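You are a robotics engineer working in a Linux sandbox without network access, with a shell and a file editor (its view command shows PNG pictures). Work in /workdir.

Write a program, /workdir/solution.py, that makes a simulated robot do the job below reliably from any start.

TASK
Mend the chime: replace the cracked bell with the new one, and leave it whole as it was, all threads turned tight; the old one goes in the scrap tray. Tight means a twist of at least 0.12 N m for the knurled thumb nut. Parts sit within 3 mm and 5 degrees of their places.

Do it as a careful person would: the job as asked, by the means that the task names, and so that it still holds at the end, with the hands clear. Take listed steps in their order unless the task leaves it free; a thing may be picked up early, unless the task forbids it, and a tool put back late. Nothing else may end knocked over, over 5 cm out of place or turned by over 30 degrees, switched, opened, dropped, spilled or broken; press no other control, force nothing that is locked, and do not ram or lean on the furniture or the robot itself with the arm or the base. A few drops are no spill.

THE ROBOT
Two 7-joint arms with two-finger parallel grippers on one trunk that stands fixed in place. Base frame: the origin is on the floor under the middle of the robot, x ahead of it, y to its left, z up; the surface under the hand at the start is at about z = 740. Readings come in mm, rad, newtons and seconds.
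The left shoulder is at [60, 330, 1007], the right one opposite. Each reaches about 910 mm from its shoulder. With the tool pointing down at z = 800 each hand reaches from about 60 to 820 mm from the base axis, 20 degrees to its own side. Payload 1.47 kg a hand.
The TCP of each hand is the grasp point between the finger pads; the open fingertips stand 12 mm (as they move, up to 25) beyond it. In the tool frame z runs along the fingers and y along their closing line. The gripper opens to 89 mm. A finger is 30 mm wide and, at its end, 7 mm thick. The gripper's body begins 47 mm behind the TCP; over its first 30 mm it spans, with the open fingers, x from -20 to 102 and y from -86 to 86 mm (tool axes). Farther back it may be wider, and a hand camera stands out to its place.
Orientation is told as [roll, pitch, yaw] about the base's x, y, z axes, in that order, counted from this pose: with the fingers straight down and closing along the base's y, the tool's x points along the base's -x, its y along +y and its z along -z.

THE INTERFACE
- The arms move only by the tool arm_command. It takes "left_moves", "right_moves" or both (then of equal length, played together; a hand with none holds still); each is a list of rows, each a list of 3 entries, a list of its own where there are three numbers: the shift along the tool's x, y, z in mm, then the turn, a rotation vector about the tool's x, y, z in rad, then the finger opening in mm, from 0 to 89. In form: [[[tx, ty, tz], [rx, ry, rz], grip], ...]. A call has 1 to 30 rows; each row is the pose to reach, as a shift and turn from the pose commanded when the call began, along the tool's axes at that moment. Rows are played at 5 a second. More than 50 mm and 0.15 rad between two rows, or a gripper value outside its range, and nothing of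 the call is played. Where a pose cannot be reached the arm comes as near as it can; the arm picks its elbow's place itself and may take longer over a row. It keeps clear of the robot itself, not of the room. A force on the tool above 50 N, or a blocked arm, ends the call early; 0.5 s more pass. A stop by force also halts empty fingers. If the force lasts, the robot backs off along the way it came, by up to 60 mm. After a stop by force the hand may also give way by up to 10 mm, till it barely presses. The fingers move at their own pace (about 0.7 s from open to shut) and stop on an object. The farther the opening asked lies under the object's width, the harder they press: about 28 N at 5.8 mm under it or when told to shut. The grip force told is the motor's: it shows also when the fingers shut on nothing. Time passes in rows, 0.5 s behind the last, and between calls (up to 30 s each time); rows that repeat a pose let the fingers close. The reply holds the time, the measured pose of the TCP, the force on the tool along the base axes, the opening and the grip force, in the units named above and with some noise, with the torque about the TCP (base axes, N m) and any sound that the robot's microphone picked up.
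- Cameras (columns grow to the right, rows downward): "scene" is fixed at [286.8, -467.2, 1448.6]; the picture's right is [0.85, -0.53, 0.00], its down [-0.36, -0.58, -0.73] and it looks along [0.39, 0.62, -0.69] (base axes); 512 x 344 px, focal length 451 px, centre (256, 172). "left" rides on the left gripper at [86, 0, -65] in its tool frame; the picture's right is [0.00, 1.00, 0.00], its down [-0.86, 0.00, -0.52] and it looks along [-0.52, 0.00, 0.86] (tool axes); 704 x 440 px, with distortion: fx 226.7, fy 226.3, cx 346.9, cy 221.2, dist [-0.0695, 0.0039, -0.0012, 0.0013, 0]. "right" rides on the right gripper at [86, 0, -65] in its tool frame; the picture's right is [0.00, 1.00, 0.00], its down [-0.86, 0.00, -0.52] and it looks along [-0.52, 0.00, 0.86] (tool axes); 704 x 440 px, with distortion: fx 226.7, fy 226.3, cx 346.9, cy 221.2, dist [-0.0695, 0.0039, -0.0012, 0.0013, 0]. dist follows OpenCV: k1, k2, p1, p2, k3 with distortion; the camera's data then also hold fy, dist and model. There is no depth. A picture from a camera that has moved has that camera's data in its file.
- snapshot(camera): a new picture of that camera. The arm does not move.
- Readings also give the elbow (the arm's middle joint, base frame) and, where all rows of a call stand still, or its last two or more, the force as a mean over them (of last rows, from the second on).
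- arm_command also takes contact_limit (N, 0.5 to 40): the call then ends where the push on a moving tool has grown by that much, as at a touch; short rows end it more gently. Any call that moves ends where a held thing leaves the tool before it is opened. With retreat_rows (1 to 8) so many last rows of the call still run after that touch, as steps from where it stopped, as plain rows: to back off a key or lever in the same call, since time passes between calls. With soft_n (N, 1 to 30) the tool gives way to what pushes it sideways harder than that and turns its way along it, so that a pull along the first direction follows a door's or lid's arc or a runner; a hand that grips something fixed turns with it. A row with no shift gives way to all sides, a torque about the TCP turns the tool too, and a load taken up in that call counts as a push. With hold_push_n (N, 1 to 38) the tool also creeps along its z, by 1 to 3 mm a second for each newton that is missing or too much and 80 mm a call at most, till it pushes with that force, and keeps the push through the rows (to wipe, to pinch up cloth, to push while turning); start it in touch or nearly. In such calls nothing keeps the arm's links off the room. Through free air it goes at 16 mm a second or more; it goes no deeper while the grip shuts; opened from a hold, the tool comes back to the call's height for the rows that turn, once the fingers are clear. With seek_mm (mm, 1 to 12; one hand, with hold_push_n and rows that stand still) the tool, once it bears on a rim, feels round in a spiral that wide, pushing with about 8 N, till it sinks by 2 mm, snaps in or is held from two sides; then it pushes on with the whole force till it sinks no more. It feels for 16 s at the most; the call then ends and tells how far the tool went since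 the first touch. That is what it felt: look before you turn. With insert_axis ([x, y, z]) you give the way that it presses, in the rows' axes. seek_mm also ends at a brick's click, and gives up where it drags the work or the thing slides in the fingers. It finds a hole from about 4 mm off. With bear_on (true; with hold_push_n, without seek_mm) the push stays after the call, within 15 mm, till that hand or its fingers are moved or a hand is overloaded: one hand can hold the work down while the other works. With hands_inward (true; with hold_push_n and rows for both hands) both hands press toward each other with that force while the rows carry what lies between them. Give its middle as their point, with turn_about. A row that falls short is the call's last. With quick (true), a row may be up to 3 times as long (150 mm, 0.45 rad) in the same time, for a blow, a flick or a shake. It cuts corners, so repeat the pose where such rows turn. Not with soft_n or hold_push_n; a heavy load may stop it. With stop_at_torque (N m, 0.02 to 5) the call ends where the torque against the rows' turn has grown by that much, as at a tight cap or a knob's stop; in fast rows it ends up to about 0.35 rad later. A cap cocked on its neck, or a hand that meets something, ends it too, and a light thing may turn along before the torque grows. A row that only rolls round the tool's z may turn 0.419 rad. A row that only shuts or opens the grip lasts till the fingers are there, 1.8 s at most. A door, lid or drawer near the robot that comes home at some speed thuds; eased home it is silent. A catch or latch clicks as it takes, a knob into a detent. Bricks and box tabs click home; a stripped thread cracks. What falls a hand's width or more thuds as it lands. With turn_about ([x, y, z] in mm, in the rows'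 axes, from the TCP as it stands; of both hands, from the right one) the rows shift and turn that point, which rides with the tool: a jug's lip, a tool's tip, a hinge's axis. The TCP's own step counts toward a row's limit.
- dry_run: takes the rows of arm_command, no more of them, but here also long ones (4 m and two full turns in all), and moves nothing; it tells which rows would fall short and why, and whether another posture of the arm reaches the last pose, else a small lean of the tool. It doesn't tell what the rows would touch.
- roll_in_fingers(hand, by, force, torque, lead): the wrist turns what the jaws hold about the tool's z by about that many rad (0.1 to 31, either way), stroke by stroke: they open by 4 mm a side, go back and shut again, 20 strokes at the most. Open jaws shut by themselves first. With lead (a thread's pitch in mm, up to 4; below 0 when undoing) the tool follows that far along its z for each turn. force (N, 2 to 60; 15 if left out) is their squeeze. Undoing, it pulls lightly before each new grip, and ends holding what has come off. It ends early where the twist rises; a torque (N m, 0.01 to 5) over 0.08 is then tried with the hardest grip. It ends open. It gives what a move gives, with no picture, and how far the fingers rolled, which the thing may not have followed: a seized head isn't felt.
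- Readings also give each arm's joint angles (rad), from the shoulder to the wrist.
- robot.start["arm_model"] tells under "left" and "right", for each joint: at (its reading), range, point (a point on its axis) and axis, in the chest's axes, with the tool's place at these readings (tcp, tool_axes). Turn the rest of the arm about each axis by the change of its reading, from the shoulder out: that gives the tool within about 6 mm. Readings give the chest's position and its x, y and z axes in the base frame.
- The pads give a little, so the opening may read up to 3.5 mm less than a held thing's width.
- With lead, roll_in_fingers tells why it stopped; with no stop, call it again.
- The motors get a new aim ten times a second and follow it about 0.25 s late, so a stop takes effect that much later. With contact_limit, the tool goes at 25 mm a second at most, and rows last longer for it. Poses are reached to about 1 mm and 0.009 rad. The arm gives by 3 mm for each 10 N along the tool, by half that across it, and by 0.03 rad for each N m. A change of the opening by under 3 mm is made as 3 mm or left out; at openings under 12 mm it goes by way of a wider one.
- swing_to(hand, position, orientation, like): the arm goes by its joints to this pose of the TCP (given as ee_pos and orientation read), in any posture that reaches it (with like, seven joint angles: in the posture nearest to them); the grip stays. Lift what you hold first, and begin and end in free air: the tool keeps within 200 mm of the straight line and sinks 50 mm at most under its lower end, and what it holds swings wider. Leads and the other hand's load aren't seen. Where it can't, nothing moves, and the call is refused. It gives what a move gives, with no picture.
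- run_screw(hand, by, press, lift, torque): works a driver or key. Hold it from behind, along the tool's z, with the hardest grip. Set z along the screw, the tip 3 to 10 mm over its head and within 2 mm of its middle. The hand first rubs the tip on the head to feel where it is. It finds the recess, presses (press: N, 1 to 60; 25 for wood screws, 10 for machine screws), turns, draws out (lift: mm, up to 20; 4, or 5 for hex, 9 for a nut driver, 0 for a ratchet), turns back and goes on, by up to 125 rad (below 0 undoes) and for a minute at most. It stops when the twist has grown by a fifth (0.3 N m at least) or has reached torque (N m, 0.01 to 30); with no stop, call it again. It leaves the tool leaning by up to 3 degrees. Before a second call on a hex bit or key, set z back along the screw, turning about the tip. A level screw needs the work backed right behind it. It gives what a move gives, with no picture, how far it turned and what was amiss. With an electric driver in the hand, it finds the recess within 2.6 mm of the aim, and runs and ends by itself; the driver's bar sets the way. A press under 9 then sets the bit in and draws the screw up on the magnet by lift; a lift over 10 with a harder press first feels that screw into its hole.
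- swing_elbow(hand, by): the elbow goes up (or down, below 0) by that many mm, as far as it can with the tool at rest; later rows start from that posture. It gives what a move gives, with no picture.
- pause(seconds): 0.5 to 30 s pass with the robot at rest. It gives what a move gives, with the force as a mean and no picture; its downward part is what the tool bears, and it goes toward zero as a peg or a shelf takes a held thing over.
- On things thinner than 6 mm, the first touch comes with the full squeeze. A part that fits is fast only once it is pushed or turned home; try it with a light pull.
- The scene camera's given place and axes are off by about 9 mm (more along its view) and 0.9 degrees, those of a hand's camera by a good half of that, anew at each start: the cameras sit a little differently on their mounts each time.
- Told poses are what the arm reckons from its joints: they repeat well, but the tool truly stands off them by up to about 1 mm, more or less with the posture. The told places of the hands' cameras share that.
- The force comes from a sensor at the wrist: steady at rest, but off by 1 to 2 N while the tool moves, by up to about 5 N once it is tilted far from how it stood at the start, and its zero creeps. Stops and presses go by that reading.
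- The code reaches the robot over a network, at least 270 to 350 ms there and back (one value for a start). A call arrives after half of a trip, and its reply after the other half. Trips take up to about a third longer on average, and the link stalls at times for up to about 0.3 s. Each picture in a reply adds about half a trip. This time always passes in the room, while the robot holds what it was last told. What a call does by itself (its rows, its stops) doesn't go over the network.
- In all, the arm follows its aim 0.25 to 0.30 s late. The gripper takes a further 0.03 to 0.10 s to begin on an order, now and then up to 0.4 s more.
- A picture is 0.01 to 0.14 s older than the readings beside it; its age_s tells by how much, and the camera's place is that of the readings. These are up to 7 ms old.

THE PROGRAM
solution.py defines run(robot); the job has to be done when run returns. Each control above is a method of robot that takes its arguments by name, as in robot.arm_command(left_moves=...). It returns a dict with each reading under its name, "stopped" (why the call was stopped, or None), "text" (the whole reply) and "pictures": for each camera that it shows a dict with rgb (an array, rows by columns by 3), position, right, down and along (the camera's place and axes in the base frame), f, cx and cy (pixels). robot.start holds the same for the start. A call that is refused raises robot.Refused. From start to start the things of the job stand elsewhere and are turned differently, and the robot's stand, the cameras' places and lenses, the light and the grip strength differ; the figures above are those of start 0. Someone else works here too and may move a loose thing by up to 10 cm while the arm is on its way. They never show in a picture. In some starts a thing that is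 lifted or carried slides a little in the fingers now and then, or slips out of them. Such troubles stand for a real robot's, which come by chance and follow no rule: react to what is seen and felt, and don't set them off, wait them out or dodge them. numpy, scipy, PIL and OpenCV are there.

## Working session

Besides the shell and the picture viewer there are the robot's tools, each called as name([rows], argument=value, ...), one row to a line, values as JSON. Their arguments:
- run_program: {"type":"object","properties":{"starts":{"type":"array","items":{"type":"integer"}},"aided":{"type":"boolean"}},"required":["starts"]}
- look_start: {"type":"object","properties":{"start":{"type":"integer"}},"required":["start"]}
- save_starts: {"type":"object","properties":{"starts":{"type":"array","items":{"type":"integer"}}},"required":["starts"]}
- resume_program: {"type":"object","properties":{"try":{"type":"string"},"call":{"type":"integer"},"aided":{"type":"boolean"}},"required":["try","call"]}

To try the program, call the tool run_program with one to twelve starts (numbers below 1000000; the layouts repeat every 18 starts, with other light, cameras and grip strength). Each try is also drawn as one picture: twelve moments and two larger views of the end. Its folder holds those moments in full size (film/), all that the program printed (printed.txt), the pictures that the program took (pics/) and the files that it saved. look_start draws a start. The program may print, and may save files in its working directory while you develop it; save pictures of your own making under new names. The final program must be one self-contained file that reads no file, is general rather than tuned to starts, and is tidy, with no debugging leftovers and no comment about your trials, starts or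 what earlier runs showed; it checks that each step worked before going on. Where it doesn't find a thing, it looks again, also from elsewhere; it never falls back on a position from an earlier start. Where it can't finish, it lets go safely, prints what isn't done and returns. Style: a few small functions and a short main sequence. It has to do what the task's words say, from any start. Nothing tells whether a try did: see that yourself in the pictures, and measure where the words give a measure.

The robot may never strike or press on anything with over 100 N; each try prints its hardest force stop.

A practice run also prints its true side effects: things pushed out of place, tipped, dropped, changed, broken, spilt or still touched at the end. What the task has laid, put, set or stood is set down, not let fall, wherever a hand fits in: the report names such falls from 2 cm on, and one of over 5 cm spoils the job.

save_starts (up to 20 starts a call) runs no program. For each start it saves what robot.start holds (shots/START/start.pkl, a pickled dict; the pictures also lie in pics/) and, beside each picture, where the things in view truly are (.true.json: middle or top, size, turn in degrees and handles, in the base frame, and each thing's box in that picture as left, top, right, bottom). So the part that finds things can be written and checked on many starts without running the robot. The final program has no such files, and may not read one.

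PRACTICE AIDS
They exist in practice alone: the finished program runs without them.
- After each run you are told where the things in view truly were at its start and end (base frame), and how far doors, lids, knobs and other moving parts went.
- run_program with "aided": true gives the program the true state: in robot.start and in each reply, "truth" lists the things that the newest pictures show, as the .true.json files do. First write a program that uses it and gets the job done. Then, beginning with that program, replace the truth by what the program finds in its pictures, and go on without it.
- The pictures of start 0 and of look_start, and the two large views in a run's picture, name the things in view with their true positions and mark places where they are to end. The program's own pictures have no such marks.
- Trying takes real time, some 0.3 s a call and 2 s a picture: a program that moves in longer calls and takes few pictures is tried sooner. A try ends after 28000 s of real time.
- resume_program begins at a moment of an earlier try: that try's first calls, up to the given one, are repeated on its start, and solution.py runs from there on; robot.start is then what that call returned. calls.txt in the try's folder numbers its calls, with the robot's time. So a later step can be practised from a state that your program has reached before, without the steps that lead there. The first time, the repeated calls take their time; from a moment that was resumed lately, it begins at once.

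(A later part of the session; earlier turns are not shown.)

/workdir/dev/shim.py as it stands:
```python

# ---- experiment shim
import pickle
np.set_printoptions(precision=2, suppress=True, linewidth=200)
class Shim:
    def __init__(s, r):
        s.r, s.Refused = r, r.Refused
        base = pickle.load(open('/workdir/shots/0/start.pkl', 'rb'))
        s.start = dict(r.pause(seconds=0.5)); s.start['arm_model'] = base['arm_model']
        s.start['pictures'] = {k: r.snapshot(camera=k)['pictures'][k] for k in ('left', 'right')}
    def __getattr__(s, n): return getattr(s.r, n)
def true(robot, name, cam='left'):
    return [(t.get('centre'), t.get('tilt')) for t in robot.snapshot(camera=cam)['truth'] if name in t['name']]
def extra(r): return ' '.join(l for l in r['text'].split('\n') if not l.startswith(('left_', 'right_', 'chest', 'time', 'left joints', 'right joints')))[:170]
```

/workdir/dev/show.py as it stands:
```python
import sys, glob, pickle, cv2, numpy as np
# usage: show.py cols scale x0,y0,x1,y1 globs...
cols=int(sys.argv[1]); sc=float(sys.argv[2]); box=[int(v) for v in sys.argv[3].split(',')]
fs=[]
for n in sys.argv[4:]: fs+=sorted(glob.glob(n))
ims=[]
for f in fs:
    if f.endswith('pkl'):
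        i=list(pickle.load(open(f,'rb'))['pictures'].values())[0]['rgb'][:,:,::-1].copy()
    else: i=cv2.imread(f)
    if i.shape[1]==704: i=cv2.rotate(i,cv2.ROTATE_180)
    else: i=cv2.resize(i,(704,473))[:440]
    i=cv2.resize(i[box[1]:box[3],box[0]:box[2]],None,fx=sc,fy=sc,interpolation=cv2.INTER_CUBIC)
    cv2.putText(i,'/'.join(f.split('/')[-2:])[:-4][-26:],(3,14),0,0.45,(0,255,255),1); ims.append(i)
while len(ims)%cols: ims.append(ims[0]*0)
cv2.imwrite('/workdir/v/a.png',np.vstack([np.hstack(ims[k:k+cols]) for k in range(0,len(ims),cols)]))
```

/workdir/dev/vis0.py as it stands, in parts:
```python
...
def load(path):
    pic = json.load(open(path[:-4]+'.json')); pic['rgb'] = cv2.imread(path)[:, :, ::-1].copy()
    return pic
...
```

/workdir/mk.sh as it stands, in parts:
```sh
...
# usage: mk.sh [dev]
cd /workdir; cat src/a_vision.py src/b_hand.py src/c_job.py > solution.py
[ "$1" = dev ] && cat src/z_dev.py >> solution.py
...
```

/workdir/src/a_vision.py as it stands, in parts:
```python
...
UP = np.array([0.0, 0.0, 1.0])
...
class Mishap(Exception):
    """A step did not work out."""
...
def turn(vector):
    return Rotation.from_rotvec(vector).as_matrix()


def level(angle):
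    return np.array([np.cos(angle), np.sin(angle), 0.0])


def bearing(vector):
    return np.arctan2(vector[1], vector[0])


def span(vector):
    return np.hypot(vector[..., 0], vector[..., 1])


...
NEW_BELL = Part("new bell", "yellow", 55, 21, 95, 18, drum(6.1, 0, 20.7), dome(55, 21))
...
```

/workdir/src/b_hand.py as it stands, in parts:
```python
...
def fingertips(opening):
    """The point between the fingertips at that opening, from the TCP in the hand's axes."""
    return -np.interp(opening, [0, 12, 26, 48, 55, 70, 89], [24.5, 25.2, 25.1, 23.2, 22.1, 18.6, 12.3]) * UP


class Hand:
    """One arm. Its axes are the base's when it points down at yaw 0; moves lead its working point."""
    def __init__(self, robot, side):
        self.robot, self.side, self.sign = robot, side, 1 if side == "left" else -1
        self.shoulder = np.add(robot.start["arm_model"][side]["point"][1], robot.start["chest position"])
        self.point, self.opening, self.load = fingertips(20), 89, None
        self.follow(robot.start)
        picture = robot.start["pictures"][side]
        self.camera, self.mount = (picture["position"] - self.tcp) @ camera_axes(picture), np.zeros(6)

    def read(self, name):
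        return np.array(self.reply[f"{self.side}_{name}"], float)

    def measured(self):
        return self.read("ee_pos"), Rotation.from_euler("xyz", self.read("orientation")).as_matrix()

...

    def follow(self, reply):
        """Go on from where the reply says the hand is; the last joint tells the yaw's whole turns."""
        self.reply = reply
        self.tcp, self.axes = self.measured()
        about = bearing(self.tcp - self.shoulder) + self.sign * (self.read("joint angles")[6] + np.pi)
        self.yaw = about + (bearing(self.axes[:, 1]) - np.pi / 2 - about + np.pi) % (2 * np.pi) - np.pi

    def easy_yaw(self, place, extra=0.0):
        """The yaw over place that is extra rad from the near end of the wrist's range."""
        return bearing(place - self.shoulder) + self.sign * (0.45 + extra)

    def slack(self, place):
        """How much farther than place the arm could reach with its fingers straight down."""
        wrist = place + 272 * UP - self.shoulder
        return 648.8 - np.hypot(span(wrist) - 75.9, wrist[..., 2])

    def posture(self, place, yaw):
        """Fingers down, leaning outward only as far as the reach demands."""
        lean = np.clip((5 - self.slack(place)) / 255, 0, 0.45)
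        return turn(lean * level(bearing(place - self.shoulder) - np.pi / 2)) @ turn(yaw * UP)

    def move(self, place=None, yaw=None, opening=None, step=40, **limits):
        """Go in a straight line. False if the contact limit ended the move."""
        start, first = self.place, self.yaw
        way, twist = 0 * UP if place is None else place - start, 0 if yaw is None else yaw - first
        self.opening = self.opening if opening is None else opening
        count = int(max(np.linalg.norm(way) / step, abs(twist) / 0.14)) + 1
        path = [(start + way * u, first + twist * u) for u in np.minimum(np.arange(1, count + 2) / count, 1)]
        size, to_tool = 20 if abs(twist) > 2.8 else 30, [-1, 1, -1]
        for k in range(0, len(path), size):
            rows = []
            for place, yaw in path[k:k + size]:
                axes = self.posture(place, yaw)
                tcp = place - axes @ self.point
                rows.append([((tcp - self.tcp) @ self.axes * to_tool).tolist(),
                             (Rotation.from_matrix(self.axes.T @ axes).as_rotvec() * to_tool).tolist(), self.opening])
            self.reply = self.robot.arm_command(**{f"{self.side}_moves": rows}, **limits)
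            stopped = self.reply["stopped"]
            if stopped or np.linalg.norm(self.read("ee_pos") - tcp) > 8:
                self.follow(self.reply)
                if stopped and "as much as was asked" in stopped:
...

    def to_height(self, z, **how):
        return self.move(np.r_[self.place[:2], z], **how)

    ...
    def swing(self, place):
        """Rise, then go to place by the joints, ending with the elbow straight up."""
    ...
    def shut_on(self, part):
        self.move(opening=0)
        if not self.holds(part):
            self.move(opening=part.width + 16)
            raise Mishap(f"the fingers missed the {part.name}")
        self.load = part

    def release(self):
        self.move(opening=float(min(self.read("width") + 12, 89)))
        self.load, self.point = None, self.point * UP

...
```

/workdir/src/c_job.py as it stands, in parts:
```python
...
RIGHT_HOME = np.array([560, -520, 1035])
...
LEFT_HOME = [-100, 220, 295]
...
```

```bash
cd /workdir; for s in 49 50 52; do echo == $s; grep -B3 "MISHAP.*left the tool" runs/016_start$s/log.txt | grep -v MISHAP | cut -c1-200; done; echo; sed -n '/^\[22[0-9]|/,/^\[24[7-9]|/p' runs/016_start52/log.txt | cut -c1-200 | sed 's/put_on>take>//' | grep -v load_pose
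```

```text
== 49
[82|312] HOLD smallest bell point [  0.02   0.   -24.74] [  0.51  -0.26 -24.79] t3.4 m0.83 [  0.1    0.12 -24.74] t0.0 m0.69
[83|315] mv l take_off>take>lift_off>to_height>move [620.1  39.5 936.7] [ 0.    0.01 -0.03] F [ 0.4 -0.1 -0.8] w 47.9 gf 27.6 el 271
[84|317] mv l take_off>park>hover>move [571.3 131.3 937.7] [0.   0.   0.09] F [0.5 0.  0.2] w 0.0 gf 22.6 el 311 heard: thud stopped in row 4 (left hand): the held thing left the tool; the commanded p
--
[106|344] fit take_off>take>fetch>pick_up>note_hold>_load_pose>load_pose [526.9  228.39 739.56] d [-0.19 -0.19  0.  ] tilt 0.0 m 0.92 [0.85 0.94]
[106|344] HOLD smallest bell point [  0.43  -0.   -23.74] [  0.59   0.18 -23.96] t1.5 m0.99 [  0.17   0.06 -23.74] t0.0 m0.92
[107|347] mv l take_off>park>hover>to_height>move [527.  228.  936.3] [-0.   -0.    1.03] F [0.4 0.  0.1] w 37.2 gf 0.0 el 321 heard: thud stopped in row 8 (left hand): the held thing left the tool; t
== 50
[67|287] pic 13 take_off>park>look
[68|289] mv l take_off>park>hover>move [549.9 231.8 937.6] [0.   0.   0.25] F [ 0.2  0.1 -0.2] w 17.9 gf 27.8 el 324
[69|292] mv l take_off>park>set_down>move [550.2 231.5 784.9] [0.   0.   0.25] F [ 0.1  0.2 -0.2] w 0.0 gf 23.0 el 329 stopped in row 7 (left hand): the held thing left the tool; the commanded pose is
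--
[261|585] fit put_on>take>fetch>pick_up>note_hold>_load_pose>load_pose [506.08 112.83 739.46] d [-0.1   0.03  0.  ] tilt 0.0 m 0.97 [1.   0.96]
[261|585] HOLD smallest bell point [  0.13  -0.   -23.74] [ -0.05  -0.07 -23.61] t0.6 m0.98 [  0.03   0.03 -23.74] t0.0 m0.97
[262|587] mv l put_on>thread_on>over_stand>hover>to_height>move [506.3 112.7 923.7] [0.01 0.   0.  ] F [ 0.1  0.  -0.2] w 0.0 gf 22.4 el 314 stopped in row 7 (left hand): the held thing left the tool;
== 52
[66|331] pic 13 take_off>park>look
[67|334] mv l take_off>park>hover>move [648.5 278.3 938.5] [-0.    0.    0.36] F [-0.2 -0.1  0. ] w 18.1 gf 24.8 el 362
[68|336] mv l take_off>park>set_down>move [648.7 277.1 785.9] [0.   0.   0.36] F [0.  0.  0.2] w 0.0 gf 20.1 el 371 stopped in row 7 (left hand): the held thing left the tool; the commanded pose is no
--
[230|593] fit put_on>take>fetch>pick_up>note_hold>_load_pose>load_pose [596.74  30.22 739.46] d [0.23 0.01 0.  ] tilt 0.0 m 0.99 [1.   0.99]
[230|593] HOLD new bell point [ -0.14  -0.   -23.64] [ -0.34   0.08 -23.3 ] t0.7 m0.99 [  0.09   0.03 -23.64] t0.0 m0.99
[231|596] mv l put_on>thread_on>over_stand>hover>to_height>move [595.9  30.2 935.9] [ 0.    0.   -0.06] F [ 0.1 -0.1  0.1] w 0.0 gf 19.8 el 257 heard: thud stopped in row 8 (left hand): the held thing

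[221|581] pic 47 fetch>pick_up>look
[221|581] fit fetch>pick_up>sight [596.6   29.82 739.46] d [-0.12  0.24  0.  ] tilt 0.0 m 0.91 [1.   0.89]
[222|584] mv l fetch>pick_up>move [596.3  31.7 762.9] [ 0.   -0.   -0.06] F [0.  0.  0.3] w 71.2 gf 0.1 el 239
[224|586] pic 48 fetch>pick_up>look
[224|586] fit fetch>pick_up>sight [596.5   30.03 739.46] d [0.3  0.21 0.  ] tilt 0.0 m 0.95 [0.95 0.95]
[225|588] mv l fetch>pick_up>settle>move [596.3  31.7 763.1] [ 0.   -0.   -0.06] F [ 0.2 -0.1  0.3] w 71.2 gf 0.0 el 239
[226|589] mv l fetch>pick_up>settle>move [596.7  30.2 762.2] [ 0.   -0.   -0.06] F [0.  0.1 0.2] w 71.2 gf 0.0 el 238
[227|590] mv l fetch>pick_up>settle>move [596.6  30.2 763.3] [ 0.   -0.   -0.06] F [ 0.  -0.2  0.1] w 71.2 gf 0.1 el 238
[228|592] mv l fetch>pick_up>shut_on>move [596.6  30.2 763.1] [ 0.   -0.   -0.06] F [ 0.1 -0.1  0.1] w 54.0 gf 25.0 el 239
[230|593] pic 49 fetch>pick_up>note_hold>look
[230|593] HOLD new bell point [ -0.14  -0.   -23.64] [ -0.34   0.08 -23.3 ] t0.7 m0.99 [  0.09   0.03 -23.64] t0.0 m0.99
[231|596] mv l put_on>thread_on>over_stand>hover>to_height>move [595.9  30.2 935.9] [ 0.    0.   -0.06] F [ 0.1 -0.1  0.1] w 0.0 gf 19.8 el 257 heard: thud stopped in row 8 (left hand): the held thing
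[231|596] MISHAP put_on>thread_on>over_stand>hover>to_height>move>_minit stopped in row 8 (left hand): the held thing left the tool; the commanded pose is now the measured one
[232|598] mv l fetch>search>hover>move [595.9  30.2 936.5] [ 0.   -0.   -0.06] F [-0.1 -0.3  0.2] w 0.0 gf 19.9 el 257
[234|599] pic 50 fetch>search>look
[234|599] fit fetch>search>pick_out>sight [603.1  160.89 739.46] d [-0.5  -0.18  0.  ] tilt 0.0 m 0.44 [0.2  0.53]
[234|599] fit fetch>search>pick_out>sight [569.79 -22.73 739.46] d [-1.31  1.69  0.  ] tilt 0.0 m 0.70 [0.35 0.81]
[234|599] fit fetch>search>pick_out>sight [935.   316.61 739.46] d [ 0.39 -0.97  0.  ] tilt 0.0 m 0.48 [0.45 0.5 ]
[234|599] fit fetch>search>pick_out>sight [836.38 117.71 739.46] d [0.77 1.14 0.  ] tilt 0.0 m 0.51 [0.45 0.54]
[234|599] fit fetch>search>pick_out>sight [475.18 164.89 739.46] d [-0.43 -0.18  0.  ] tilt 0.0 m 0.21 [0.15 0.23]
[235|603] mv l fetch>search>hover>move [ 658.7  149.  1023.2] [-0.    0.    0.16] F [-0.1 -0.1  0.1] w 0.0 gf 20.7 el 285
[237|604] pic 51 fetch>search>look
[237|604] fit fetch>search>pick_out>sight [565.91 -27.42 739.46] d [-1.2   1.51  0.  ] tilt 0.0 m 0.62 [0.45 0.67]
[237|604] fit fetch>search>pick_out>sight [601.98 161.01 739.46] d [-1.63 -0.07  0.  ] tilt 0.0 m 0.48 [0.25 0.57]
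[237|604] fit fetch>search>pick_out>sight [761.94  67.09 739.46] d [ 0.33 -0.48  0.  ] tilt 0.0 m 0.62 [0.6  0.62]
[237|604] fit fetch>search>pick_out>sight [925.28 -19.84 739.46] d [-1.32  0.59  0.  ] tilt 0.0 m 0.73 [1.   0.56]
[237|604] fit fetch>search>pick_out>sight [1079.9   125.48  739.46] d [ 2.8 -1.1  0. ] tilt 0.0 m 0.51 [0.55 0.48]
[238|608] mv l fetch>search>hover>move [ 638.2  -20.5 1022.9] [-0.02 -0.05 -0.09] F [-0.1 -0.3  0.1] w 0.0 gf 20.6 el 210
[240|609] pic 52 fetch>search>look
[240|609] fit fetch>search>pick_out>sight [563.48 -20.27 739.46] d [0.87 0.15 0.  ] tilt 0.0 m 0.88 [1.   0.84]
[241|611] mv l fetch>pick_up>hover>move [563.5 -20.1 934.5] [ 0.    0.   -0.16] F [ 0.4 -0.4  0. ] w 71.2 gf 0.1 el 244
[243|612] pic 53 fetch>pick_up>grasp_yaw>look
[244|614] mv l fetch>pick_up>hover>move [563.7 -20.  934.9] [ 0.   -0.   -0.16] F [ 0.2 -0.2  0.2] w 71.2 gf 0.1 el 244
[245|616] mv l fetch>pick_up>move [563.8 -20.2 851.8] [ 0.    0.   -0.16] F [-0.1 -0.1 -0.1] w 71.2 gf 0.0 el 236
[247|617] pic 54 fetch>pick_up>look
```

```bash
cd /workdir && python - <<'E'
import pickle,glob,numpy as np
for run,name,ns in (('016_start52','new bell',(49,50,52,54)),('016_start49','smallest',range(15,26)),('016_start50','smallest',range(56,61))):
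  for f in sorted(glob.glob(f'/workdir/runs/{run}/s0*.pkl')):
    n=int(f.split('/')[-1][1:4])
    if n in ns:
        r=pickle.load(open(f,'rb')); print(run,f.split('/')[-1],[(x['centre'],x['tilt'],x['foot_top_z']) for x in r['truth'] if name in x['name']])
E
python dev/show.py 3 2 227,110,477,370 'runs/016_start52/s05[0-5]*.pkl'
```

```text
016_start52 s049_note_hold.pkl [([597.0, 30.0, 751.0], 0, [740.0, 761.0])]
016_start52 s050_search.pkl [([566.0, -20.0, 751.0], 180, [740.0, 761.0])]
016_start52 s052_search.pkl [([566.0, -20.0, 751.0], 180, [740.0, 761.0])]
016_start52 s054_pick_up.pkl [([566.0, -20.0, 751.0], 180, [740.0, 761.0])]
016_start49 s015_over_stand.pkl [([620.0, 40.0, 869.0], 0, [860.0, 879.0])]
016_start49 s016_note_hold.pkl [([620.0, 39.0, 870.0], 3, [859.0, 880.0])]
016_start49 s017_search.pkl [([526.0, 228.0, 749.0], 0, [740.0, 759.0])]
016_start49 s018_grasp_yaw.pkl [([526.0, 228.0, 749.0], 0, [740.0, 759.0])]
016_start49 s019_pick_up.pkl [([526.0, 228.0, 749.0], 0, [740.0, 759.0])]
016_start49 s020_pick_up.pkl [([526.0, 228.0, 749.0], 0, [740.0, 759.0])]
016_start49 s021_pick_up.pkl [([526.0, 228.0, 749.0], 0, [740.0, 759.0])]
016_start49 s022_note_hold.pkl [([526.0, 228.0, 749.0], 0, [740.0, 759.0])]
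016_start49 s023_search.pkl [([521.0, 235.0, 749.0], 0, [740.0, 759.0])]
016_start49 s024_grasp_yaw.pkl [([521.0, 235.0, 749.0], 0, [740.0, 759.0])]
016_start49 s025_pick_up.pkl [([521.0, 235.0, 749.0], 0, [740.0, 759.0])]
016_start50 s056_pick_up.pkl [([506.0, 113.0, 749.0], 0, [740.0, 759.0])]
016_start50 s057_note_hold.pkl [([506.0, 113.0, 749.0], 0, [740.0, 759.0])]
016_start50 s058_search.pkl [([502.0, 135.0, 749.0], 0, [740.0, 759.0])]
016_start50 s059_grasp_yaw.pkl [([502.0, 135.0, 749.0], 0, [740.0, 759.0])]
016_start50 s060_pick_up.pkl [([502.0, 135.0, 749.0], 0, [740.0, 759.0])]
```

View /workdir/v/a.png

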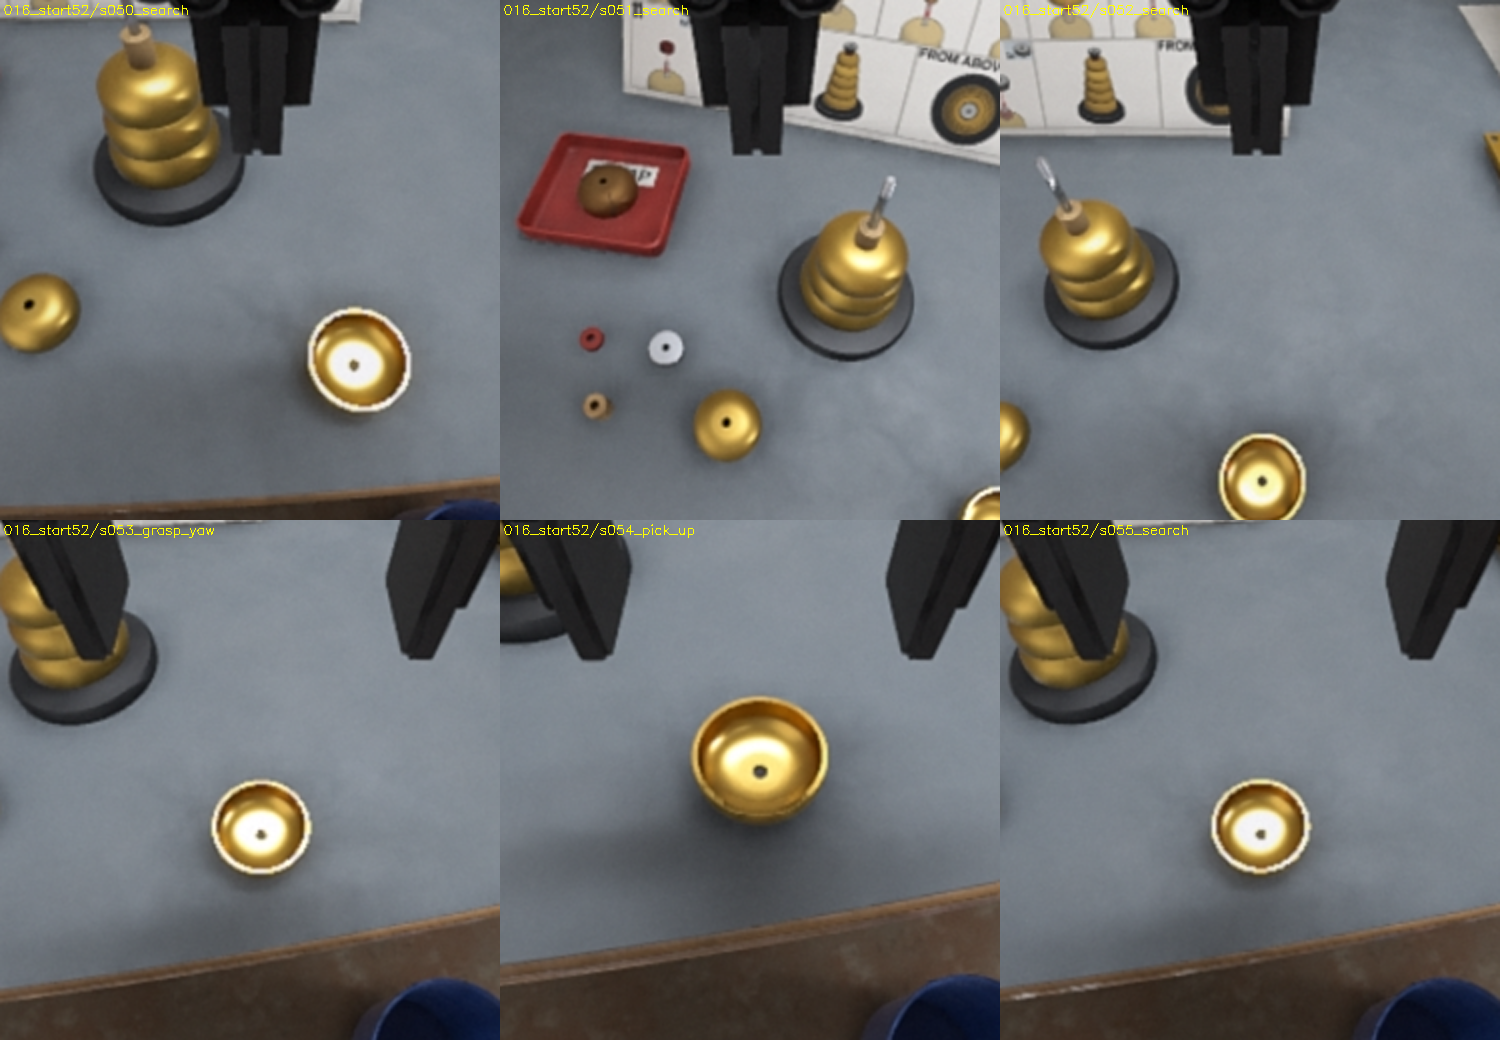

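```bash
cd /workdir && cp -r src src_v1 && python - <<'E'
p='src/b_hand.py'; s=open(p).read()
s=s.replace("""        self.point, self.opening, self.load = fingertips(20), 89, None
""","""        self.point, self.opening, self.lean, self.load = fingertips(20), 89, 0.0, None
""")
s=s.replace('''    def posture(self, place, yaw):
        """Fingers down, leaning outward only as far as the reach demands."""
        lean = np.clip((5 - self.slack(place)) / 255, 0, 0.45)
        return turn(lean * level(bearing(place - self.shoulder) - np.pi / 2)) @ turn(yaw * UP)

    def move(self, place=None, yaw=None, opening=None, step=40, **limits):
        """Go in a straight line. False if the contact limit ended the move."""
        start, first = self.place, self.yaw
        way, twist = 0 * UP if place is None else place - start, 0 if yaw is None else yaw - first
        self.opening = self.opening if opening is None else opening
        count = int(max(np.linalg.norm(way) / step, abs(twist) / 0.14)) + 1
        path = [(start + way * u, first + twist * u) for u in np.minimum(np.arange(1, count + 2) / count, 1)]
        size, to_tool = 20 if abs(twist) > 2.8 else 30, [-1, 1, -1]
        for k in range(0, len(path), size):
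            rows = []
            for place, yaw in path[k:k + size]:
                axes = self.posture(place, yaw)
''','''    def posture(self, place, yaw, lean):
        """Fingers down, swung away from the camera's side by lean, and outward as far as the reach demands."""
        stretch = np.clip((5 - self.slack(place)) / 255, 0, 0.45)
        return turn(stretch * level(bearing(place - self.shoulder) - np.pi / 2)) @ turn(yaw * UP) @ turn([0, -lean, 0])

    def move(self, place=None, yaw=None, opening=None, lean=None, step=40, **limits):
        """Go in a straight line. False if the contact limit ended the move."""
        self.opening = self.opening if opening is None else opening
        first = np.r_[self.place, self.yaw, self.lean]
        last = np.r_[self.place if place is None else place, self.yaw if yaw is None else yaw,
                     self.lean if lean is None else lean]
        way, twist = np.linalg.norm((last - first)[:3]), span((last - first)[3:])
        count = int(max(way / step, twist / 0.14)) + 1
        path = np.r_[np.linspace(first, last, count + 1)[1:], [last]]
        size, to_tool = 20 if twist > 2.8 else 30, [-1, 1, -1]
        for k in range(0, len(path), size):
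            rows = []
            for *place, yaw, self.lean in path[k:k + size]:
                axes = self.posture(np.array(place), yaw, self.lean)
''')
open(p,'w').write(s)
E
cat >> dev/shim.py <<'E'
def tr(robot, name, tag=None, h=None):
    r = robot.snapshot(camera='left')
    if tag: pickle.dump(dict(r, reading=h.reply, mount=[h.mount], point=[h.point]), open(f'x_{tag}.pkl', 'wb'))
    return [(t['centre'], t['tilt'], t['yaw'], t['foot_top_z']) for t in r['truth'] if name in t['name']]
def st(h, *a): print(*a, 'at', h.place, 'F', h.read('wrist_force'), 'w', h.read('width'), 'J', h.read('joint angles'), 'el', h.read('elbow').round(), extra(h.reply)[:90])
E
cat > exp.sh <<'E'
#!/bin/bash
cd /workdir; cat src/a_vision.py src/b_hand.py src/c_job.py dev/shim.py - > solution.py; python -m py_compile solution.py; rm -rf __pycache__
E
chmod +x exp.sh; ./exp.sh <<'E'
def run(robot):
    robot = Shim(robot); h = Hand(robot, 'left'); T = 739.5
    p = np.array([566, -20, T]); h.point = fingertips(55)
    h.move(p + 173 * UP, h.easy_yaw(p), 71)
    h.move(p + 60 * UP, lean=0.3); h.move(p + 12 * UP, step=5, contact_limit=6); st(h, 'down')
    h.shut_on(NEW_BELL); st(h, 'shut', tr(robot, 'new bell'))
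    h.point = h.point + [0, 0, 7]
    h.to_height(T + 70); 
    q = np.array([590, 0, T])
    h.move(q + 100 * UP, h.easy_yaw(q, np.pi), lean=0); st(h, 'yawed')
    for lean in (-0.35, -0.7, -1.05):
        h.move(lean=lean); st(h, lean, tr(robot, 'new bell'))
    h.to_height(T + 40)
    y = h.yaw
    h.to_height(T + 15, step=1.2, contact_limit=3); st(h, 'touch', h.yaw, y, tr(robot, 'new bell', 'touch', h)); h.yaw = y
    for k in range(3):
        h.move(h.place + 9 * level(y), step=2, hold_push_n=6, insert_axis=(-UP @ h.axes * [-1, 1, -1]).tolist()) if False else None
        rows = [[(u * 9 * level(y) @ h.axes * [-1, 1, -1]).tolist(), [0, 0, 0], 0] for u in np.linspace(0, 1, 6)]
        h.follow(robot.arm_command(left_moves=rows, hold_push_n=6, insert_axis=(-UP @ h.axes * [-1, 1, -1]).tolist())); h.yaw = y
        st(h, 'roll', tr(robot, 'new bell', f'roll{k}', h))
    h.release(); st(h, 'rel', tr(robot, 'new bell', 'rel', h))
    h.to_height(T + 100); h.move(lean=0); st(h, 'up'); h.move(yaw=h.easy_yaw(q)); st(h, 'back', tr(robot, 'new bell'))
E
```

```text
(no output)
```

resume_program(try="016_start52", call=232, aided=true)

```text
start 52: the program ran to its end; ended at 651 s after 33 calls; force stops 0; side effects: none; picture: runs/017_start52/film.png
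truly, at the start (base frame, mm): largest bell middle [720.0, 90.0, 773.0], turned -90.0 degrees; second largest bell middle [720.0, 90.0, 797.0], turned -90.0 degrees; middle bell middle [720.0, 90.0, 821.0], turned -90.0 degrees; new bell middle [621.0, -126.0, 751.0], turned 3.0 degrees; smallest bell middle [720.0, 90.0, 869.0], turned -90.0 degrees; red fibre collet middle [720.0, 90.0, 883.0], turned -90.0 degrees; knurled thumb nut middle [720.0, 90.0, 893.0], turned -90.0 degrees; cracked bell middle [720.0, 90.0, 845.0], turned -90.0 degrees; scrap top [780.0, 310.0, 744.0], turned -90.0 degrees
truly, at the end (base frame, mm): largest bell middle [720.0, 90.0, 773.0], turned -90.0 degrees; second largest bell middle [720.0, 90.0, 797.0], turned -90.0 degrees; middle bell middle [720.0, 90.0, 821.0], turned -90.0 degrees; boxwood spacer middle [720.0, 90.0, 843.0], turned -90.0 degrees; new bell middle [595.0, -1.0, 751.0], turned 129.0 degrees; boxwood spacer middle [602.0, 257.0, 750.0], turned -78.0 degrees; smallest bell middle [607.0, 164.0, 749.0], turned -89.0 degrees; red fibre collet middle [649.0, 281.0, 744.0], turned -85.0 degrees; knurled thumb nut middle [651.0, 220.0, 746.0], turned -44.0 degrees; cracked bell middle [783.0, 312.0, 755.0], turned -71.0 degrees; scrap top [780.0, 310.0, 744.0], turned -90.0 degrees; bell stand middle [720.0, 90.0, 820.0], turned -90.0 degrees; fly arbor middle [593.0, -298.0, 777.0], turned -90.0 degrees; warning wheel middle [593.0, -368.0, 777.0], turned -90.0 degrees; great wheel middle [655.0, -403.0, 777.0], turned -90.0 degrees; front plate with pillars middle [720.0, -560.0, 782.0], turned -90.0 degrees
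down at [566.  -20.  751.5] F [0.  0.  0.1] w 71.2 J [ 0.49  0.6   0.14  1.9  -0.5   0.43 -2.27] el [ 241.  225. 1219.] 
shut [([566.0, -21.0, 751.0], 179, -48.0, [740.0, 762.0])] at [566.  -20.  751.5] F [-0.1 -0.2  0.2] w 54.0 J [ 0.49  0.6   0.14  1.9  -0.5   0.43 -2.27] el [ 241.  225. 1219.] 
yawed at [590.    0.  839.5] F [-0.1 -0.3 -0.9] w 54.0 J [ 0.79  0.65 -0.31  1.49  0.22  1.04  0.32] el [ 224.  186. 1210.] 
-0.35 [([593.0, -1.0, 832.0], 143, 128.0, [801.0, 864.0])] at [590.    0.  839.5] F [-0.1  0.  -0.8] w 54.0 J [ 0.99  0.48 -0.43  1.9   0.05  0.49  0.48] el [ 176.  192. 1244.] 
-0.7 [([595.0, -1.0, 834.0], 123, 118.0, [796.0, 872.0])] at [590.    0.  839.5] F [ 0.  -0.2 -0.9] w 54.0 J [ 1.39  0.57 -0.82  2.17 -0.16 -0.02  0.82] el [ 132.  152. 1235.] 
-1.05 [([597.0, -2.0, 836.0], 103, 99.0, [796.0, 876.0])] at [590.    0.  839.5] F [-0.2 -0.3 -1. ] w 54.0 J [ 1.71  1.   -1.09  2.29  0.09 -0.43  1.01] el [  71.   66. 1144.] 
touch 3.03067035791733 3.0345039111154 [([596.0, -4.0, 766.0], 105, 101.0, [725.0, 806.0])] at [589.59  -1.67 768.75] F [ 0.1 -0.2  0.2] w 54.0 J [ 1.64  1.19 -0.98  2.21  0.19 -0.5   1.07] el [  84.   44. 1088.] stopped in row 12 (left hand): the force on the tool changed by as much as was asked; the 
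roll [([589.0, -2.0, 765.0], 105, 100.0, [725.0, 805.0])] at [581.86   0.35 766.67] F [ 1.5 -0.2  4.5] w 53.2 J [ 1.67  1.21 -0.97  2.23  0.22 -0.51  1.07] el [  76.   43. 1084.] 
roll [([581.0, 0.0, 765.0], 105, 99.0, [725.0, 805.0])] at [573.86   1.75 766.57] F [ 1.9 -0.3  4.8] w 53.2 J [ 1.69  1.2  -0.97  2.26  0.23 -0.51  1.07] el [  69.   43. 1085.] 
roll [([572.0, 1.0, 765.0], 105, 99.0, [725.0, 805.0])] at [564.16   2.73 766.47] F [ 1.4 -0.5  5.2] w 53.2 J [ 1.72  1.2  -0.97  2.29  0.25 -0.52  1.07] el [  61.   43. 1086.] 
rel [([595.0, -1.0, 751.0], 180, 129.0, [740.0, 761.0])] at [564.16   2.73 766.47] F [0.2 0.  0.2] w 64.8 J [ 1.72  1.19 -0.97  2.29  0.24 -0.5   1.07] el [  60.   43. 1087.] 
up at [564.16   2.73 839.5 ] F [ 0.1 -0.2  0.2] w 64.8 J [ 0.87  0.59 -0.36  1.6   0.24  1.    0.32] el [ 207.  187. 1223.] 
back [([595.0, -1.0, 751.0], 180, 129.0, [740.0, 761.0])] at [564.16   2.73 839.5 ] F [ 0.  -0.2  0. ] w 64.8 J [ 0.39  0.57  0.23  1.6  -0.14  0.99 -2.58] el [ 242.  242. 1225.]
```

```bash
cd /workdir && ./exp.sh <<'E'
def run(robot):
    robot = Shim(robot); h = Hand(robot, 'left'); T = 739.5
    p = np.array([566, -20, T]); h.point = fingertips(55)
    h.move(p + 173 * UP, h.easy_yaw(p), 71)
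    h.move(p + 60 * UP, lean=0.45); h.move(p + 13 * UP, step=5, contact_limit=6); st(h, 'down')
    h.shut_on(NEW_BELL)
    h.point = h.point + [0, 0, 6]
    h.to_height(T + 70); 
    q = np.array([610, -10, T])
    h.move(q + 100 * UP, h.easy_yaw(q, np.pi), lean=0)
    h.move(lean=-1.1)
    h.to_height(T + 40)
    h.to_height(T + 15, step=1.2, contact_limit=3); y = h.yaw; st(h, 'touch', tr(robot, 'new bell', 'touch', h))
    for k, push in enumerate((10, 16, 24, 32)):
        rows = [[(u * 9 * level(y) @ h.axes * [-1, 1, -1]).tolist(), [0, 0, 0], 0] for u in np.linspace(0, 1, 8)]
        h.follow(robot.arm_command(left_moves=rows, hold_push_n=push, insert_axis=(-UP @ h.axes * [-1, 1, -1]).tolist()))
        t = tr(robot, 'new bell', f'roll{k}', h); st(h, 'roll', push, t, h.read('moment'))
        if t[0][1] < 50: break
    h.release(); st(h, 'rel', tr(robot, 'new bell', 'rel', h))
    h.to_height(T + 100); h.move(lean=0); h.move(yaw=h.easy_yaw(q)); st(h, 'back', tr(robot, 'new bell'))
E
```

```text
(no output)
```

resume_program(try="016_start52", call=232, aided=true)

```text
start 52: the program crashed; ended at 641 s after 25 calls; force stops 0; side effects: none; picture: runs/018_start52/film.png
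truly, at the start (base frame, mm): largest bell middle [720.0, 90.0, 773.0], turned -90.0 degrees; second largest bell middle [720.0, 90.0, 797.0], turned -90.0 degrees; middle bell middle [720.0, 90.0, 821.0], turned -90.0 degrees; new bell middle [621.0, -126.0, 751.0], turned 3.0 degrees; smallest bell middle [720.0, 90.0, 869.0], turned -90.0 degrees; red fibre collet middle [720.0, 90.0, 883.0], turned -90.0 degrees; knurled thumb nut middle [720.0, 90.0, 893.0], turned -90.0 degrees; cracked bell middle [720.0, 90.0, 845.0], turned -90.0 degrees; scrap top [780.0, 310.0, 744.0], turned -90.0 degrees
truly, at the end (base frame, mm): largest bell middle [720.0, 90.0, 773.0], turned -90.0 degrees; second largest bell middle [720.0, 90.0, 797.0], turned -90.0 degrees; middle bell middle [720.0, 90.0, 821.0], turned -90.0 degrees; boxwood spacer middle [720.0, 90.0, 843.0], turned -90.0 degrees; new bell middle [643.0, -15.0, 751.0], turned 130.0 degrees; boxwood spacer middle [602.0, 257.0, 750.0], turned -78.0 degrees; smallest bell middle [607.0, 164.0, 749.0], turned -89.0 degrees; red fibre collet middle [649.0, 281.0, 744.0], turned -85.0 degrees; knurled thumb nut middle [651.0, 220.0, 746.0], turned -44.0 degrees; cracked bell middle [783.0, 312.0, 755.0], turned -71.0 degrees; scrap top [780.0, 310.0, 744.0], turned -90.0 degrees; bell stand middle [720.0, 90.0, 820.0], turned -90.0 degrees; fly arbor middle [593.0, -298.0, 777.0], turned -90.0 degrees; warning wheel middle [593.0, -368.0, 777.0], turned -90.0 degrees; great wheel middle [655.0, -403.0, 777.0], turned -90.0 degrees; front plate with pillars middle [720.0, -560.0, 782.0], turned -90.0 degrees
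down at [566.  -20.  752.5] F [0.1 0.  0.2] w 71.2 J [ 0.63  0.57 -0.04  1.99 -0.78  0.23 -1.97] el [ 224.  212. 1225.] 
touch [([617.0, -14.0, 767.0], 91, 86.0, [728.0, 806.0])] at [609.54 -11.54 769.44] F [ 0.2 -0.3  0.5] w 54.3 J [ 1.61  1.26 -0.97  2.13  0.28 -0.49  1.02] el [  91.   40. 1069.] stopped in row 12 (left hand): the force on the tool changed by as much as was asked; the 
roll 10 [([611.0, -13.0, 767.0], 90, 83.0, [728.0, 806.0])] [ 0.06 -0.19 -0.01] at [603.15 -10.98 766.87] F [ 2.8 -0.1  8.6] w 53.2 J [ 1.64  1.28 -0.97  2.14  0.32 -0.5   1.03] el [  83.   38. 1061.] 
roll 16 [([604.0, -12.0, 768.0], 82, 75.0, [728.0, 808.0])] [ 0.04 -0.33 -0.01] at [595.2  -10.03 763.79] F [ 3.5 -1.2 12.4] w 53.2 J [ 1.67  1.3  -0.96  2.16  0.35 -0.51  1.04] el [  76.   37. 1057.] 
roll 24 [([599.0, -11.0, 768.0], 74, 68.0, [728.0, 809.0])] [ 0.33 -0.51 -0.15] at [590.61  -9.2  756.02] F [ 9.  -1.5 20.6] w 53.2 J [ 1.68  1.34 -0.96  2.16  0.39 -0.52  1.04] el [  70.   35. 1044.] 
roll 32 [([593.0, -11.0, 769.0], 73, 67.0, [728.0, 809.0])] [ 0.5  -0.77 -0.2 ] at [585.14  -8.41 755.8 ] F [13.9 -1.8 29.8] w 53.2 J [ 1.71  1.36 -0.96  2.17  0.42 -0.53  1.05] el [  62.   34. 1038.] 
rel [([643.0, -15.0, 751.0], 180, 130.0, [740.0, 761.0])] at [585.14  -8.41 755.8 ] F [16.8 -6.1 29.4] w 64.0 J [ 1.67  1.29 -0.94  2.17  0.34 -0.53  1.03] el [  74.   37. 1058.] 
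Traceback (most recent call last):
  File "solution.py", line 707, in run
    h.to_height(T + 100); h.move(lean=0); h.move(yaw=h.easy_yaw(q)); st(h, 'back', tr(robot, 'new bell'))
    ~~~~~~~~~~~^^^^^^^^^
  File "solution.py", line 300, in to_height
    return self.move(np.r_[self.place[:2], z], **how)
           ~~~~~~~~~^^^^^^^^^^^^^^^^^^^^^^^^^^^^^^^^^
  File "solution.py", line 295, in move
    raise Mishap(stopped or f"the {self.side} hand did not get to its place")
<run_path>.Mishap: the left hand did not get to its place
```

```bash
cd /workdir && python - <<'E'
p='src/b_hand.py'; s=open(p).read()
a=s.index('    def follow(self, reply):'); b=s.index('    def to_height(')
s=s[:a]+'''    def follow(self, reply):
        """Go on from where the reply says the hand is; the last joint tells the yaw's whole turns."""
        self.reply = reply
        self.tcp, self.axes = self.measured()
        about = bearing(self.tcp - self.shoulder) + self.sign * (self.read("joint angles")[6] + np.pi)
        unstretched = self.stretch(self.place, self.lean, about).T @ self.axes
        _, _, z, w = Rotation.from_matrix(unstretched).as_quat()
        self.yaw = about + (2 * np.arctan2(z, w) - about + np.pi) % (2 * np.pi) - np.pi
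        self.leaning = Rotation.from_matrix(turn(-self.yaw * UP) @ unstretched).as_rotvec()

    def easy_yaw(self, place, extra=0.0):
        """The yaw over place that is extra rad from the near end of the wrist's range."""
        return bearing(place - self.shoulder) + self.sign * (0.45 + extra)

    def slack(self, place, back=UP):
        """How much farther than place the arm could reach with its wrist in the direction back from there."""
        wrist = place + 272 * back - self.shoulder
        return 648.8 - np.hypot(span(wrist) - 75.9, wrist[..., 2])

    def stretch(self, place, lean, yaw):
        """The outward tilt of the fingers that the reach demands."""
        angle = np.clip((5 - self.slack(place, turn(yaw * UP) @ turn(lean) @ UP)) / 255, 0, 0.45)
        return turn(angle * level(bearing(place - self.shoulder) - np.pi / 2))

    def move(self, place=None, yaw=None, opening=None, lean=None, step=40, **limits):
        """Go in a straight line; lean is a rotation vector on top of the yaw. False if the contact limit ended it."""
        self.opening = self.opening if opening is None else opening
        self.lean = self.lean if lean is None else lean
        first = np.r_[self.place, self.leaning, self.yaw]
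        last = np.r_[self.place if place is None else place, self.lean, self.yaw if yaw is None else yaw]
        way, twist = np.linalg.norm(last[:3] - first[:3]), np.linalg.norm(last[3:] - first[3:])
        path = np.linspace(first, last, int(max(way / step, twist / 0.13)) + 2)
        path, size, to_tool = np.r_[path[1:], [last]], 20 if twist > 2.8 else 30, [-1, 1, -1]
        for k in range(0, len(path), size):
            rows = []
            for pose in path[k:k + size]:
                place, lean, yaw = pose[:3], pose[3:6], pose[6]
                axes = self.stretch(place, lean, yaw) @ turn(yaw * UP) @ turn(lean)
                tcp = place - axes @ self.point
                rows.append([((tcp - self.tcp) @ self.axes * to_tool).tolist(),
                             (Rotation.from_matrix(self.axes.T @ axes).as_rotvec() * to_tool).tolist(), self.opening])
            self.reply = self.robot.arm_command(**{f"{self.side}_moves": rows}, **limits)
            stopped = self.reply["stopped"]
            if stopped or np.linalg.norm(self.read("ee_pos") - tcp) > 8:
                self.follow(self.reply)
                if stopped and "as much as was asked" in stopped:
                    return False
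                raise Mishap(stopped or f"the {self.side} hand did not get to its place")
            self.tcp, self.axes, self.leaning, self.yaw = tcp, axes, lean, yaw
        return True

'''+s[b:]
s=s.replace("fingertips(20), 89, 0.0, None","fingertips(20), 89, 0 * UP, None")
open(p,'w').write(s)
E
./exp.sh <<'E'
def run(robot):
    robot = Shim(robot); h = Hand(robot, 'left'); r = Hand(robot, 'right'); T = 739.5; S = np.array([720, 90, T])
    p = np.array([566, -20, T]); h.point = fingertips(55)
    h.move(p + 173 * UP, h.easy_yaw(p), 71)
    h.move(p + 40 * UP); h.move(p + 10 * UP, step=5, contact_limit=6)
    h.shut_on(NEW_BELL)
    h.point = h.point + [0, 0, 11]
    meet = S + [-100, -150, 230]
    h.to_height(T + 180, step=25)
    h.move(meet, np.pi / 2, lean=np.array([0, np.pi / 2, 0])); st(h, 'L meet', tr(robot, 'new bell'), h.read('orientation'))
    r.point = fingertips(55) - UP
    r.move(meet + [0, -60, 0], 0, 71, lean=np.array([np.pi / 2, 0, 0])); st(r, 'R pre', r.read('orientation'))
    print(r.move(meet, step=5, contact_limit=6)); st(r, 'R meet')
    r.shut_on(NEW_BELL); st(r, 'R shut', r.reply['left_wrist_force'])
    h.release(); h.move(meet + [0, 60, 0]); st(h, 'L back', tr(robot, 'new bell'))
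    h.move(S + [-100, 100, 260], h.easy_yaw(S), lean=0 * UP); h.swing(S + LEFT_HOME); st(h, 'L home')
    q = S + [-120, -60, 0]
    r.move(q + 173 * UP, r.easy_yaw(q), lean=0 * UP); st(r, 'R over', true(robot, 'new bell', 'right'))
    r.move(q + 20 * UP); r.to_height(T - 8, step=1.2, contact_limit=3); st(r, 'R down'); r.release(); r.to_height(T + 173); print(true(robot, 'new bell', 'right'))
E
```

```text
(no output)
```

resume_program(try="016_start52", call=232, aided=true)

```text
start 52: the program crashed; ended at 610 s after 8 calls; force stops 0; side effects: none; picture: runs/019_start52/film.png
truly, at the start (base frame, mm): largest bell middle [720.0, 90.0, 773.0], turned -90.0 degrees; second largest bell middle [720.0, 90.0, 797.0], turned -90.0 degrees; middle bell middle [720.0, 90.0, 821.0], turned -90.0 degrees; new bell middle [621.0, -126.0, 751.0], turned 3.0 degrees; smallest bell middle [720.0, 90.0, 869.0], turned -90.0 degrees; red fibre collet middle [720.0, 90.0, 883.0], turned -90.0 degrees; knurled thumb nut middle [720.0, 90.0, 893.0], turned -90.0 degrees; cracked bell middle [720.0, 90.0, 845.0], turned -90.0 degrees; scrap top [780.0, 310.0, 744.0], turned -90.0 degrees
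truly, at the end (base frame, mm): largest bell middle [720.0, 90.0, 773.0], turned -90.0 degrees; second largest bell middle [720.0, 90.0, 797.0], turned -90.0 degrees; middle bell middle [720.0, 90.0, 821.0], turned -90.0 degrees; boxwood spacer middle [720.0, 90.0, 843.0], turned -90.0 degrees; new bell middle [638.0, 31.0, 751.0], turned -56.0 degrees; boxwood spacer middle [602.0, 257.0, 750.0], turned -78.0 degrees; smallest bell middle [607.0, 164.0, 749.0], turned -89.0 degrees; red fibre collet middle [649.0, 281.0, 744.0], turned -85.0 degrees; knurled thumb nut middle [651.0, 220.0, 746.0], turned -44.0 degrees; cracked bell middle [783.0, 312.0, 755.0], turned -71.0 degrees; scrap top [780.0, 310.0, 744.0], turned -90.0 degrees; bell stand middle [720.0, 90.0, 820.0], turned -90.0 degrees; fly arbor middle [593.0, -298.0, 777.0], turned -90.0 degrees; warning wheel middle [593.0, -368.0, 777.0], turned -90.0 degrees; great wheel middle [655.0, -403.0, 777.0], turned -90.0 degrees; front plate with pillars middle [720.0, -560.0, 782.0], turned -90.0 degrees
Traceback (most recent call last):
  File "solution.py", line 699, in run
    h.to_height(T + 180, step=25)
    ~~~~~~~~~~~^^^^^^^^^^^^^^^^^^
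  File "solution.py", line 303, in to_height
    return self.move(np.r_[self.place[:2], z], **how)
           ~~~~~~~~~^^^^^^^^^^^^^^^^^^^^^^^^^^^^^^^^^
  File "solution.py", line 298, in move
    raise Mishap(stopped or f"the {self.side} hand did not get to its place")
<run_path>.Mishap: stopped in row 6 (left hand): the held thing left the tool; the commanded pose is now the measured one
```

```bash
cd /workdir && sed -i 's/    h.to_height(T + 180, step=25)/    st(h, "shut", tr(robot, "new bell")); h.to_height(T + 40, step=10); st(h, "lifted", tr(robot, "new bell")); h.to_height(T + 180, step=25)/' solution.py && tail -22 solution.py > dev/exp1.txt; python -c "
import re
print(open('runs/019_start52/calls.txt').read()[-200:])"
```

```text
597.7 s arm_command
233 599.1 s pause
234 599.4 s snapshot
235 599.9 s snapshot
236 601.6 s arm_command
237 603.5 s arm_command
238 605.9 s arm_command
239 607.6 s arm_command
240 609.6 s arm_command
```

resume_program(try="016_start52", call=232, aided=true)

```text
start 52: the program crashed; ended at 612 s after 11 calls; force stops 0; side effects: none; picture: runs/020_start52/film.png
truly, at the start (base frame, mm): largest bell middle [720.0, 90.0, 773.0], turned -90.0 degrees; second largest bell middle [720.0, 90.0, 797.0], turned -90.0 degrees; middle bell middle [720.0, 90.0, 821.0], turned -90.0 degrees; new bell middle [621.0, -126.0, 751.0], turned 3.0 degrees; smallest bell middle [720.0, 90.0, 869.0], turned -90.0 degrees; red fibre collet middle [720.0, 90.0, 883.0], turned -90.0 degrees; knurled thumb nut middle [720.0, 90.0, 893.0], turned -90.0 degrees; cracked bell middle [720.0, 90.0, 845.0], turned -90.0 degrees; scrap top [780.0, 310.0, 744.0], turned -90.0 degrees
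truly, at the end (base frame, mm): largest bell middle [720.0, 90.0, 773.0], turned -90.0 degrees; second largest bell middle [720.0, 90.0, 797.0], turned -90.0 degrees; middle bell middle [720.0, 90.0, 821.0], turned -90.0 degrees; boxwood spacer middle [720.0, 90.0, 843.0], turned -90.0 degrees; new bell middle [634.0, 22.0, 751.0], turned -75.0 degrees; boxwood spacer middle [602.0, 257.0, 750.0], turned -78.0 degrees; smallest bell middle [607.0, 164.0, 749.0], turned -89.0 degrees; red fibre collet middle [649.0, 281.0, 744.0], turned -85.0 degrees; knurled thumb nut middle [651.0, 220.0, 746.0], turned -44.0 degrees; cracked bell middle [783.0, 312.0, 755.0], turned -71.0 degrees; scrap top [780.0, 310.0, 744.0], turned -90.0 degrees; bell stand middle [720.0, 90.0, 820.0], turned -90.0 degrees; fly arbor middle [593.0, -298.0, 777.0], turned -90.0 degrees; warning wheel middle [593.0, -368.0, 777.0], turned -90.0 degrees; great wheel middle [655.0, -403.0, 777.0], turned -90.0 degrees; front plate with pillars middle [720.0, -560.0, 782.0], turned -90.0 degrees
shut [([566.0, -20.0, 751.0], 180, -48.0, [740.0, 761.0])] at [566.  -20.  760.5] F [ 0.2 -0.4  0.3] w 54.3 J [ 0.39  0.74  0.27  1.58 -0.24  0.85 -2.55] el [ 273.  228. 1188.] 
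lifted [([566.0, -20.0, 769.0], 180, -48.0, [759.0, 780.0])] at [566.  -20.  779.5] F [ 0.1  0.1 -0.8] w 54.3 J [ 0.38  0.71  0.28  1.58 -0.24  0.89 -2.55] el [ 268.  231. 1196.] 
Traceback (most recent call last):
  File "solution.py", line 699, in run
    st(h, "shut", tr(robot, "new bell")); h.to_height(T + 40, step=10); st(h, "lifted", tr(robot, "new bell")); h.to_height(T + 180, step=25)
                                                                                                                ~~~~~~~~~~~^^^^^^^^^^^^^^^^^^
  File "solution.py", line 303, in to_height
    return self.move(np.r_[self.place[:2], z], **how)
           ~~~~~~~~~^^^^^^^^^^^^^^^^^^^^^^^^^^^^^^^^^
  File "solution.py", line 298, in move
    raise Mishap(stopped or f"the {self.side} hand did not get to its place")
<run_path>.Mishap: stopped in row 7 (left hand): the held thing left the tool; the commanded pose is now the measured one
```

```bash
cd /workdir && ./exp.sh <<'E'
def run(robot):
    robot = Shim(robot); h = Hand(robot, 'left'); r = Hand(robot, 'right'); T = 739.5; S = np.array([720, 90, T])
    meet = S + [-100, -150, 230]; done = 0
    for attempt in range(6):
      try:
        h.point = fingertips(55); h.to_height(T + 173); h.move(S + [-120, -60, 173], h.easy_yaw(S), 71, lean=0 * UP)
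        (c, tilt, _, _), = tr(robot, 'new bell'); print('bell', c, tilt); p = np.r_[c[:2], T]
        h.move(p + 173 * UP, h.easy_yaw(p)); g = 10 if tilt > 90 else 1
        h.move(p + 40 * UP); h.move(p + g * UP, step=5, contact_limit=6)
        h.shut_on(NEW_BELL)
        h.point = h.point + [0, 0, 11 if tilt > 90 else -1]
        h.to_height(T + 180, step=25)
        h.move(meet, np.pi / 2, lean=np.array([0, np.pi / 2, 0])); st(h, 'L meet', tr(robot, 'new bell'), h.read('orientation'))
        r.point = fingertips(55) + (-UP if tilt > 90 else 11 * UP)
        r.move(meet + [0, -60, 0], 0, 71, lean=np.array([np.pi / 2, 0, 0])); st(r, 'R pre', r.read('orientation'))
        print(r.move(meet, step=5, contact_limit=6))
        r.shut_on(NEW_BELL); st(r, 'R shut', r.reply['left_wrist_force'])
        h.release(); h.move(meet + [0, 60, 0]); st(h, 'L back', tr(robot, 'new bell'))
        h.move(S + [-100, 100, 260], h.easy_yaw(S), lean=0 * UP); h.swing(S + LEFT_HOME); st(h, 'L home')
        q = S + [-120, -60, 0]
        r.move(q + 173 * UP, r.easy_yaw(q), lean=0 * UP); st(r, 'R over', true(robot, 'new bell', 'right'))
        r.move(q + 40 * UP); r.to_height(T - 8, step=1.2, contact_limit=3); st(r, 'R down'); r.release(); r.to_height(T + 173); print(true(robot, 'new bell', 'right'))
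        r.swing(RIGHT_HOME)
        if tilt > 90: return
      except Mishap as m:
        print('mishap', m); r.move(RIGHT_HOME, r.easy_yaw(RIGHT_HOME), lean=0 * UP)
E
```

```text
(no output)
```

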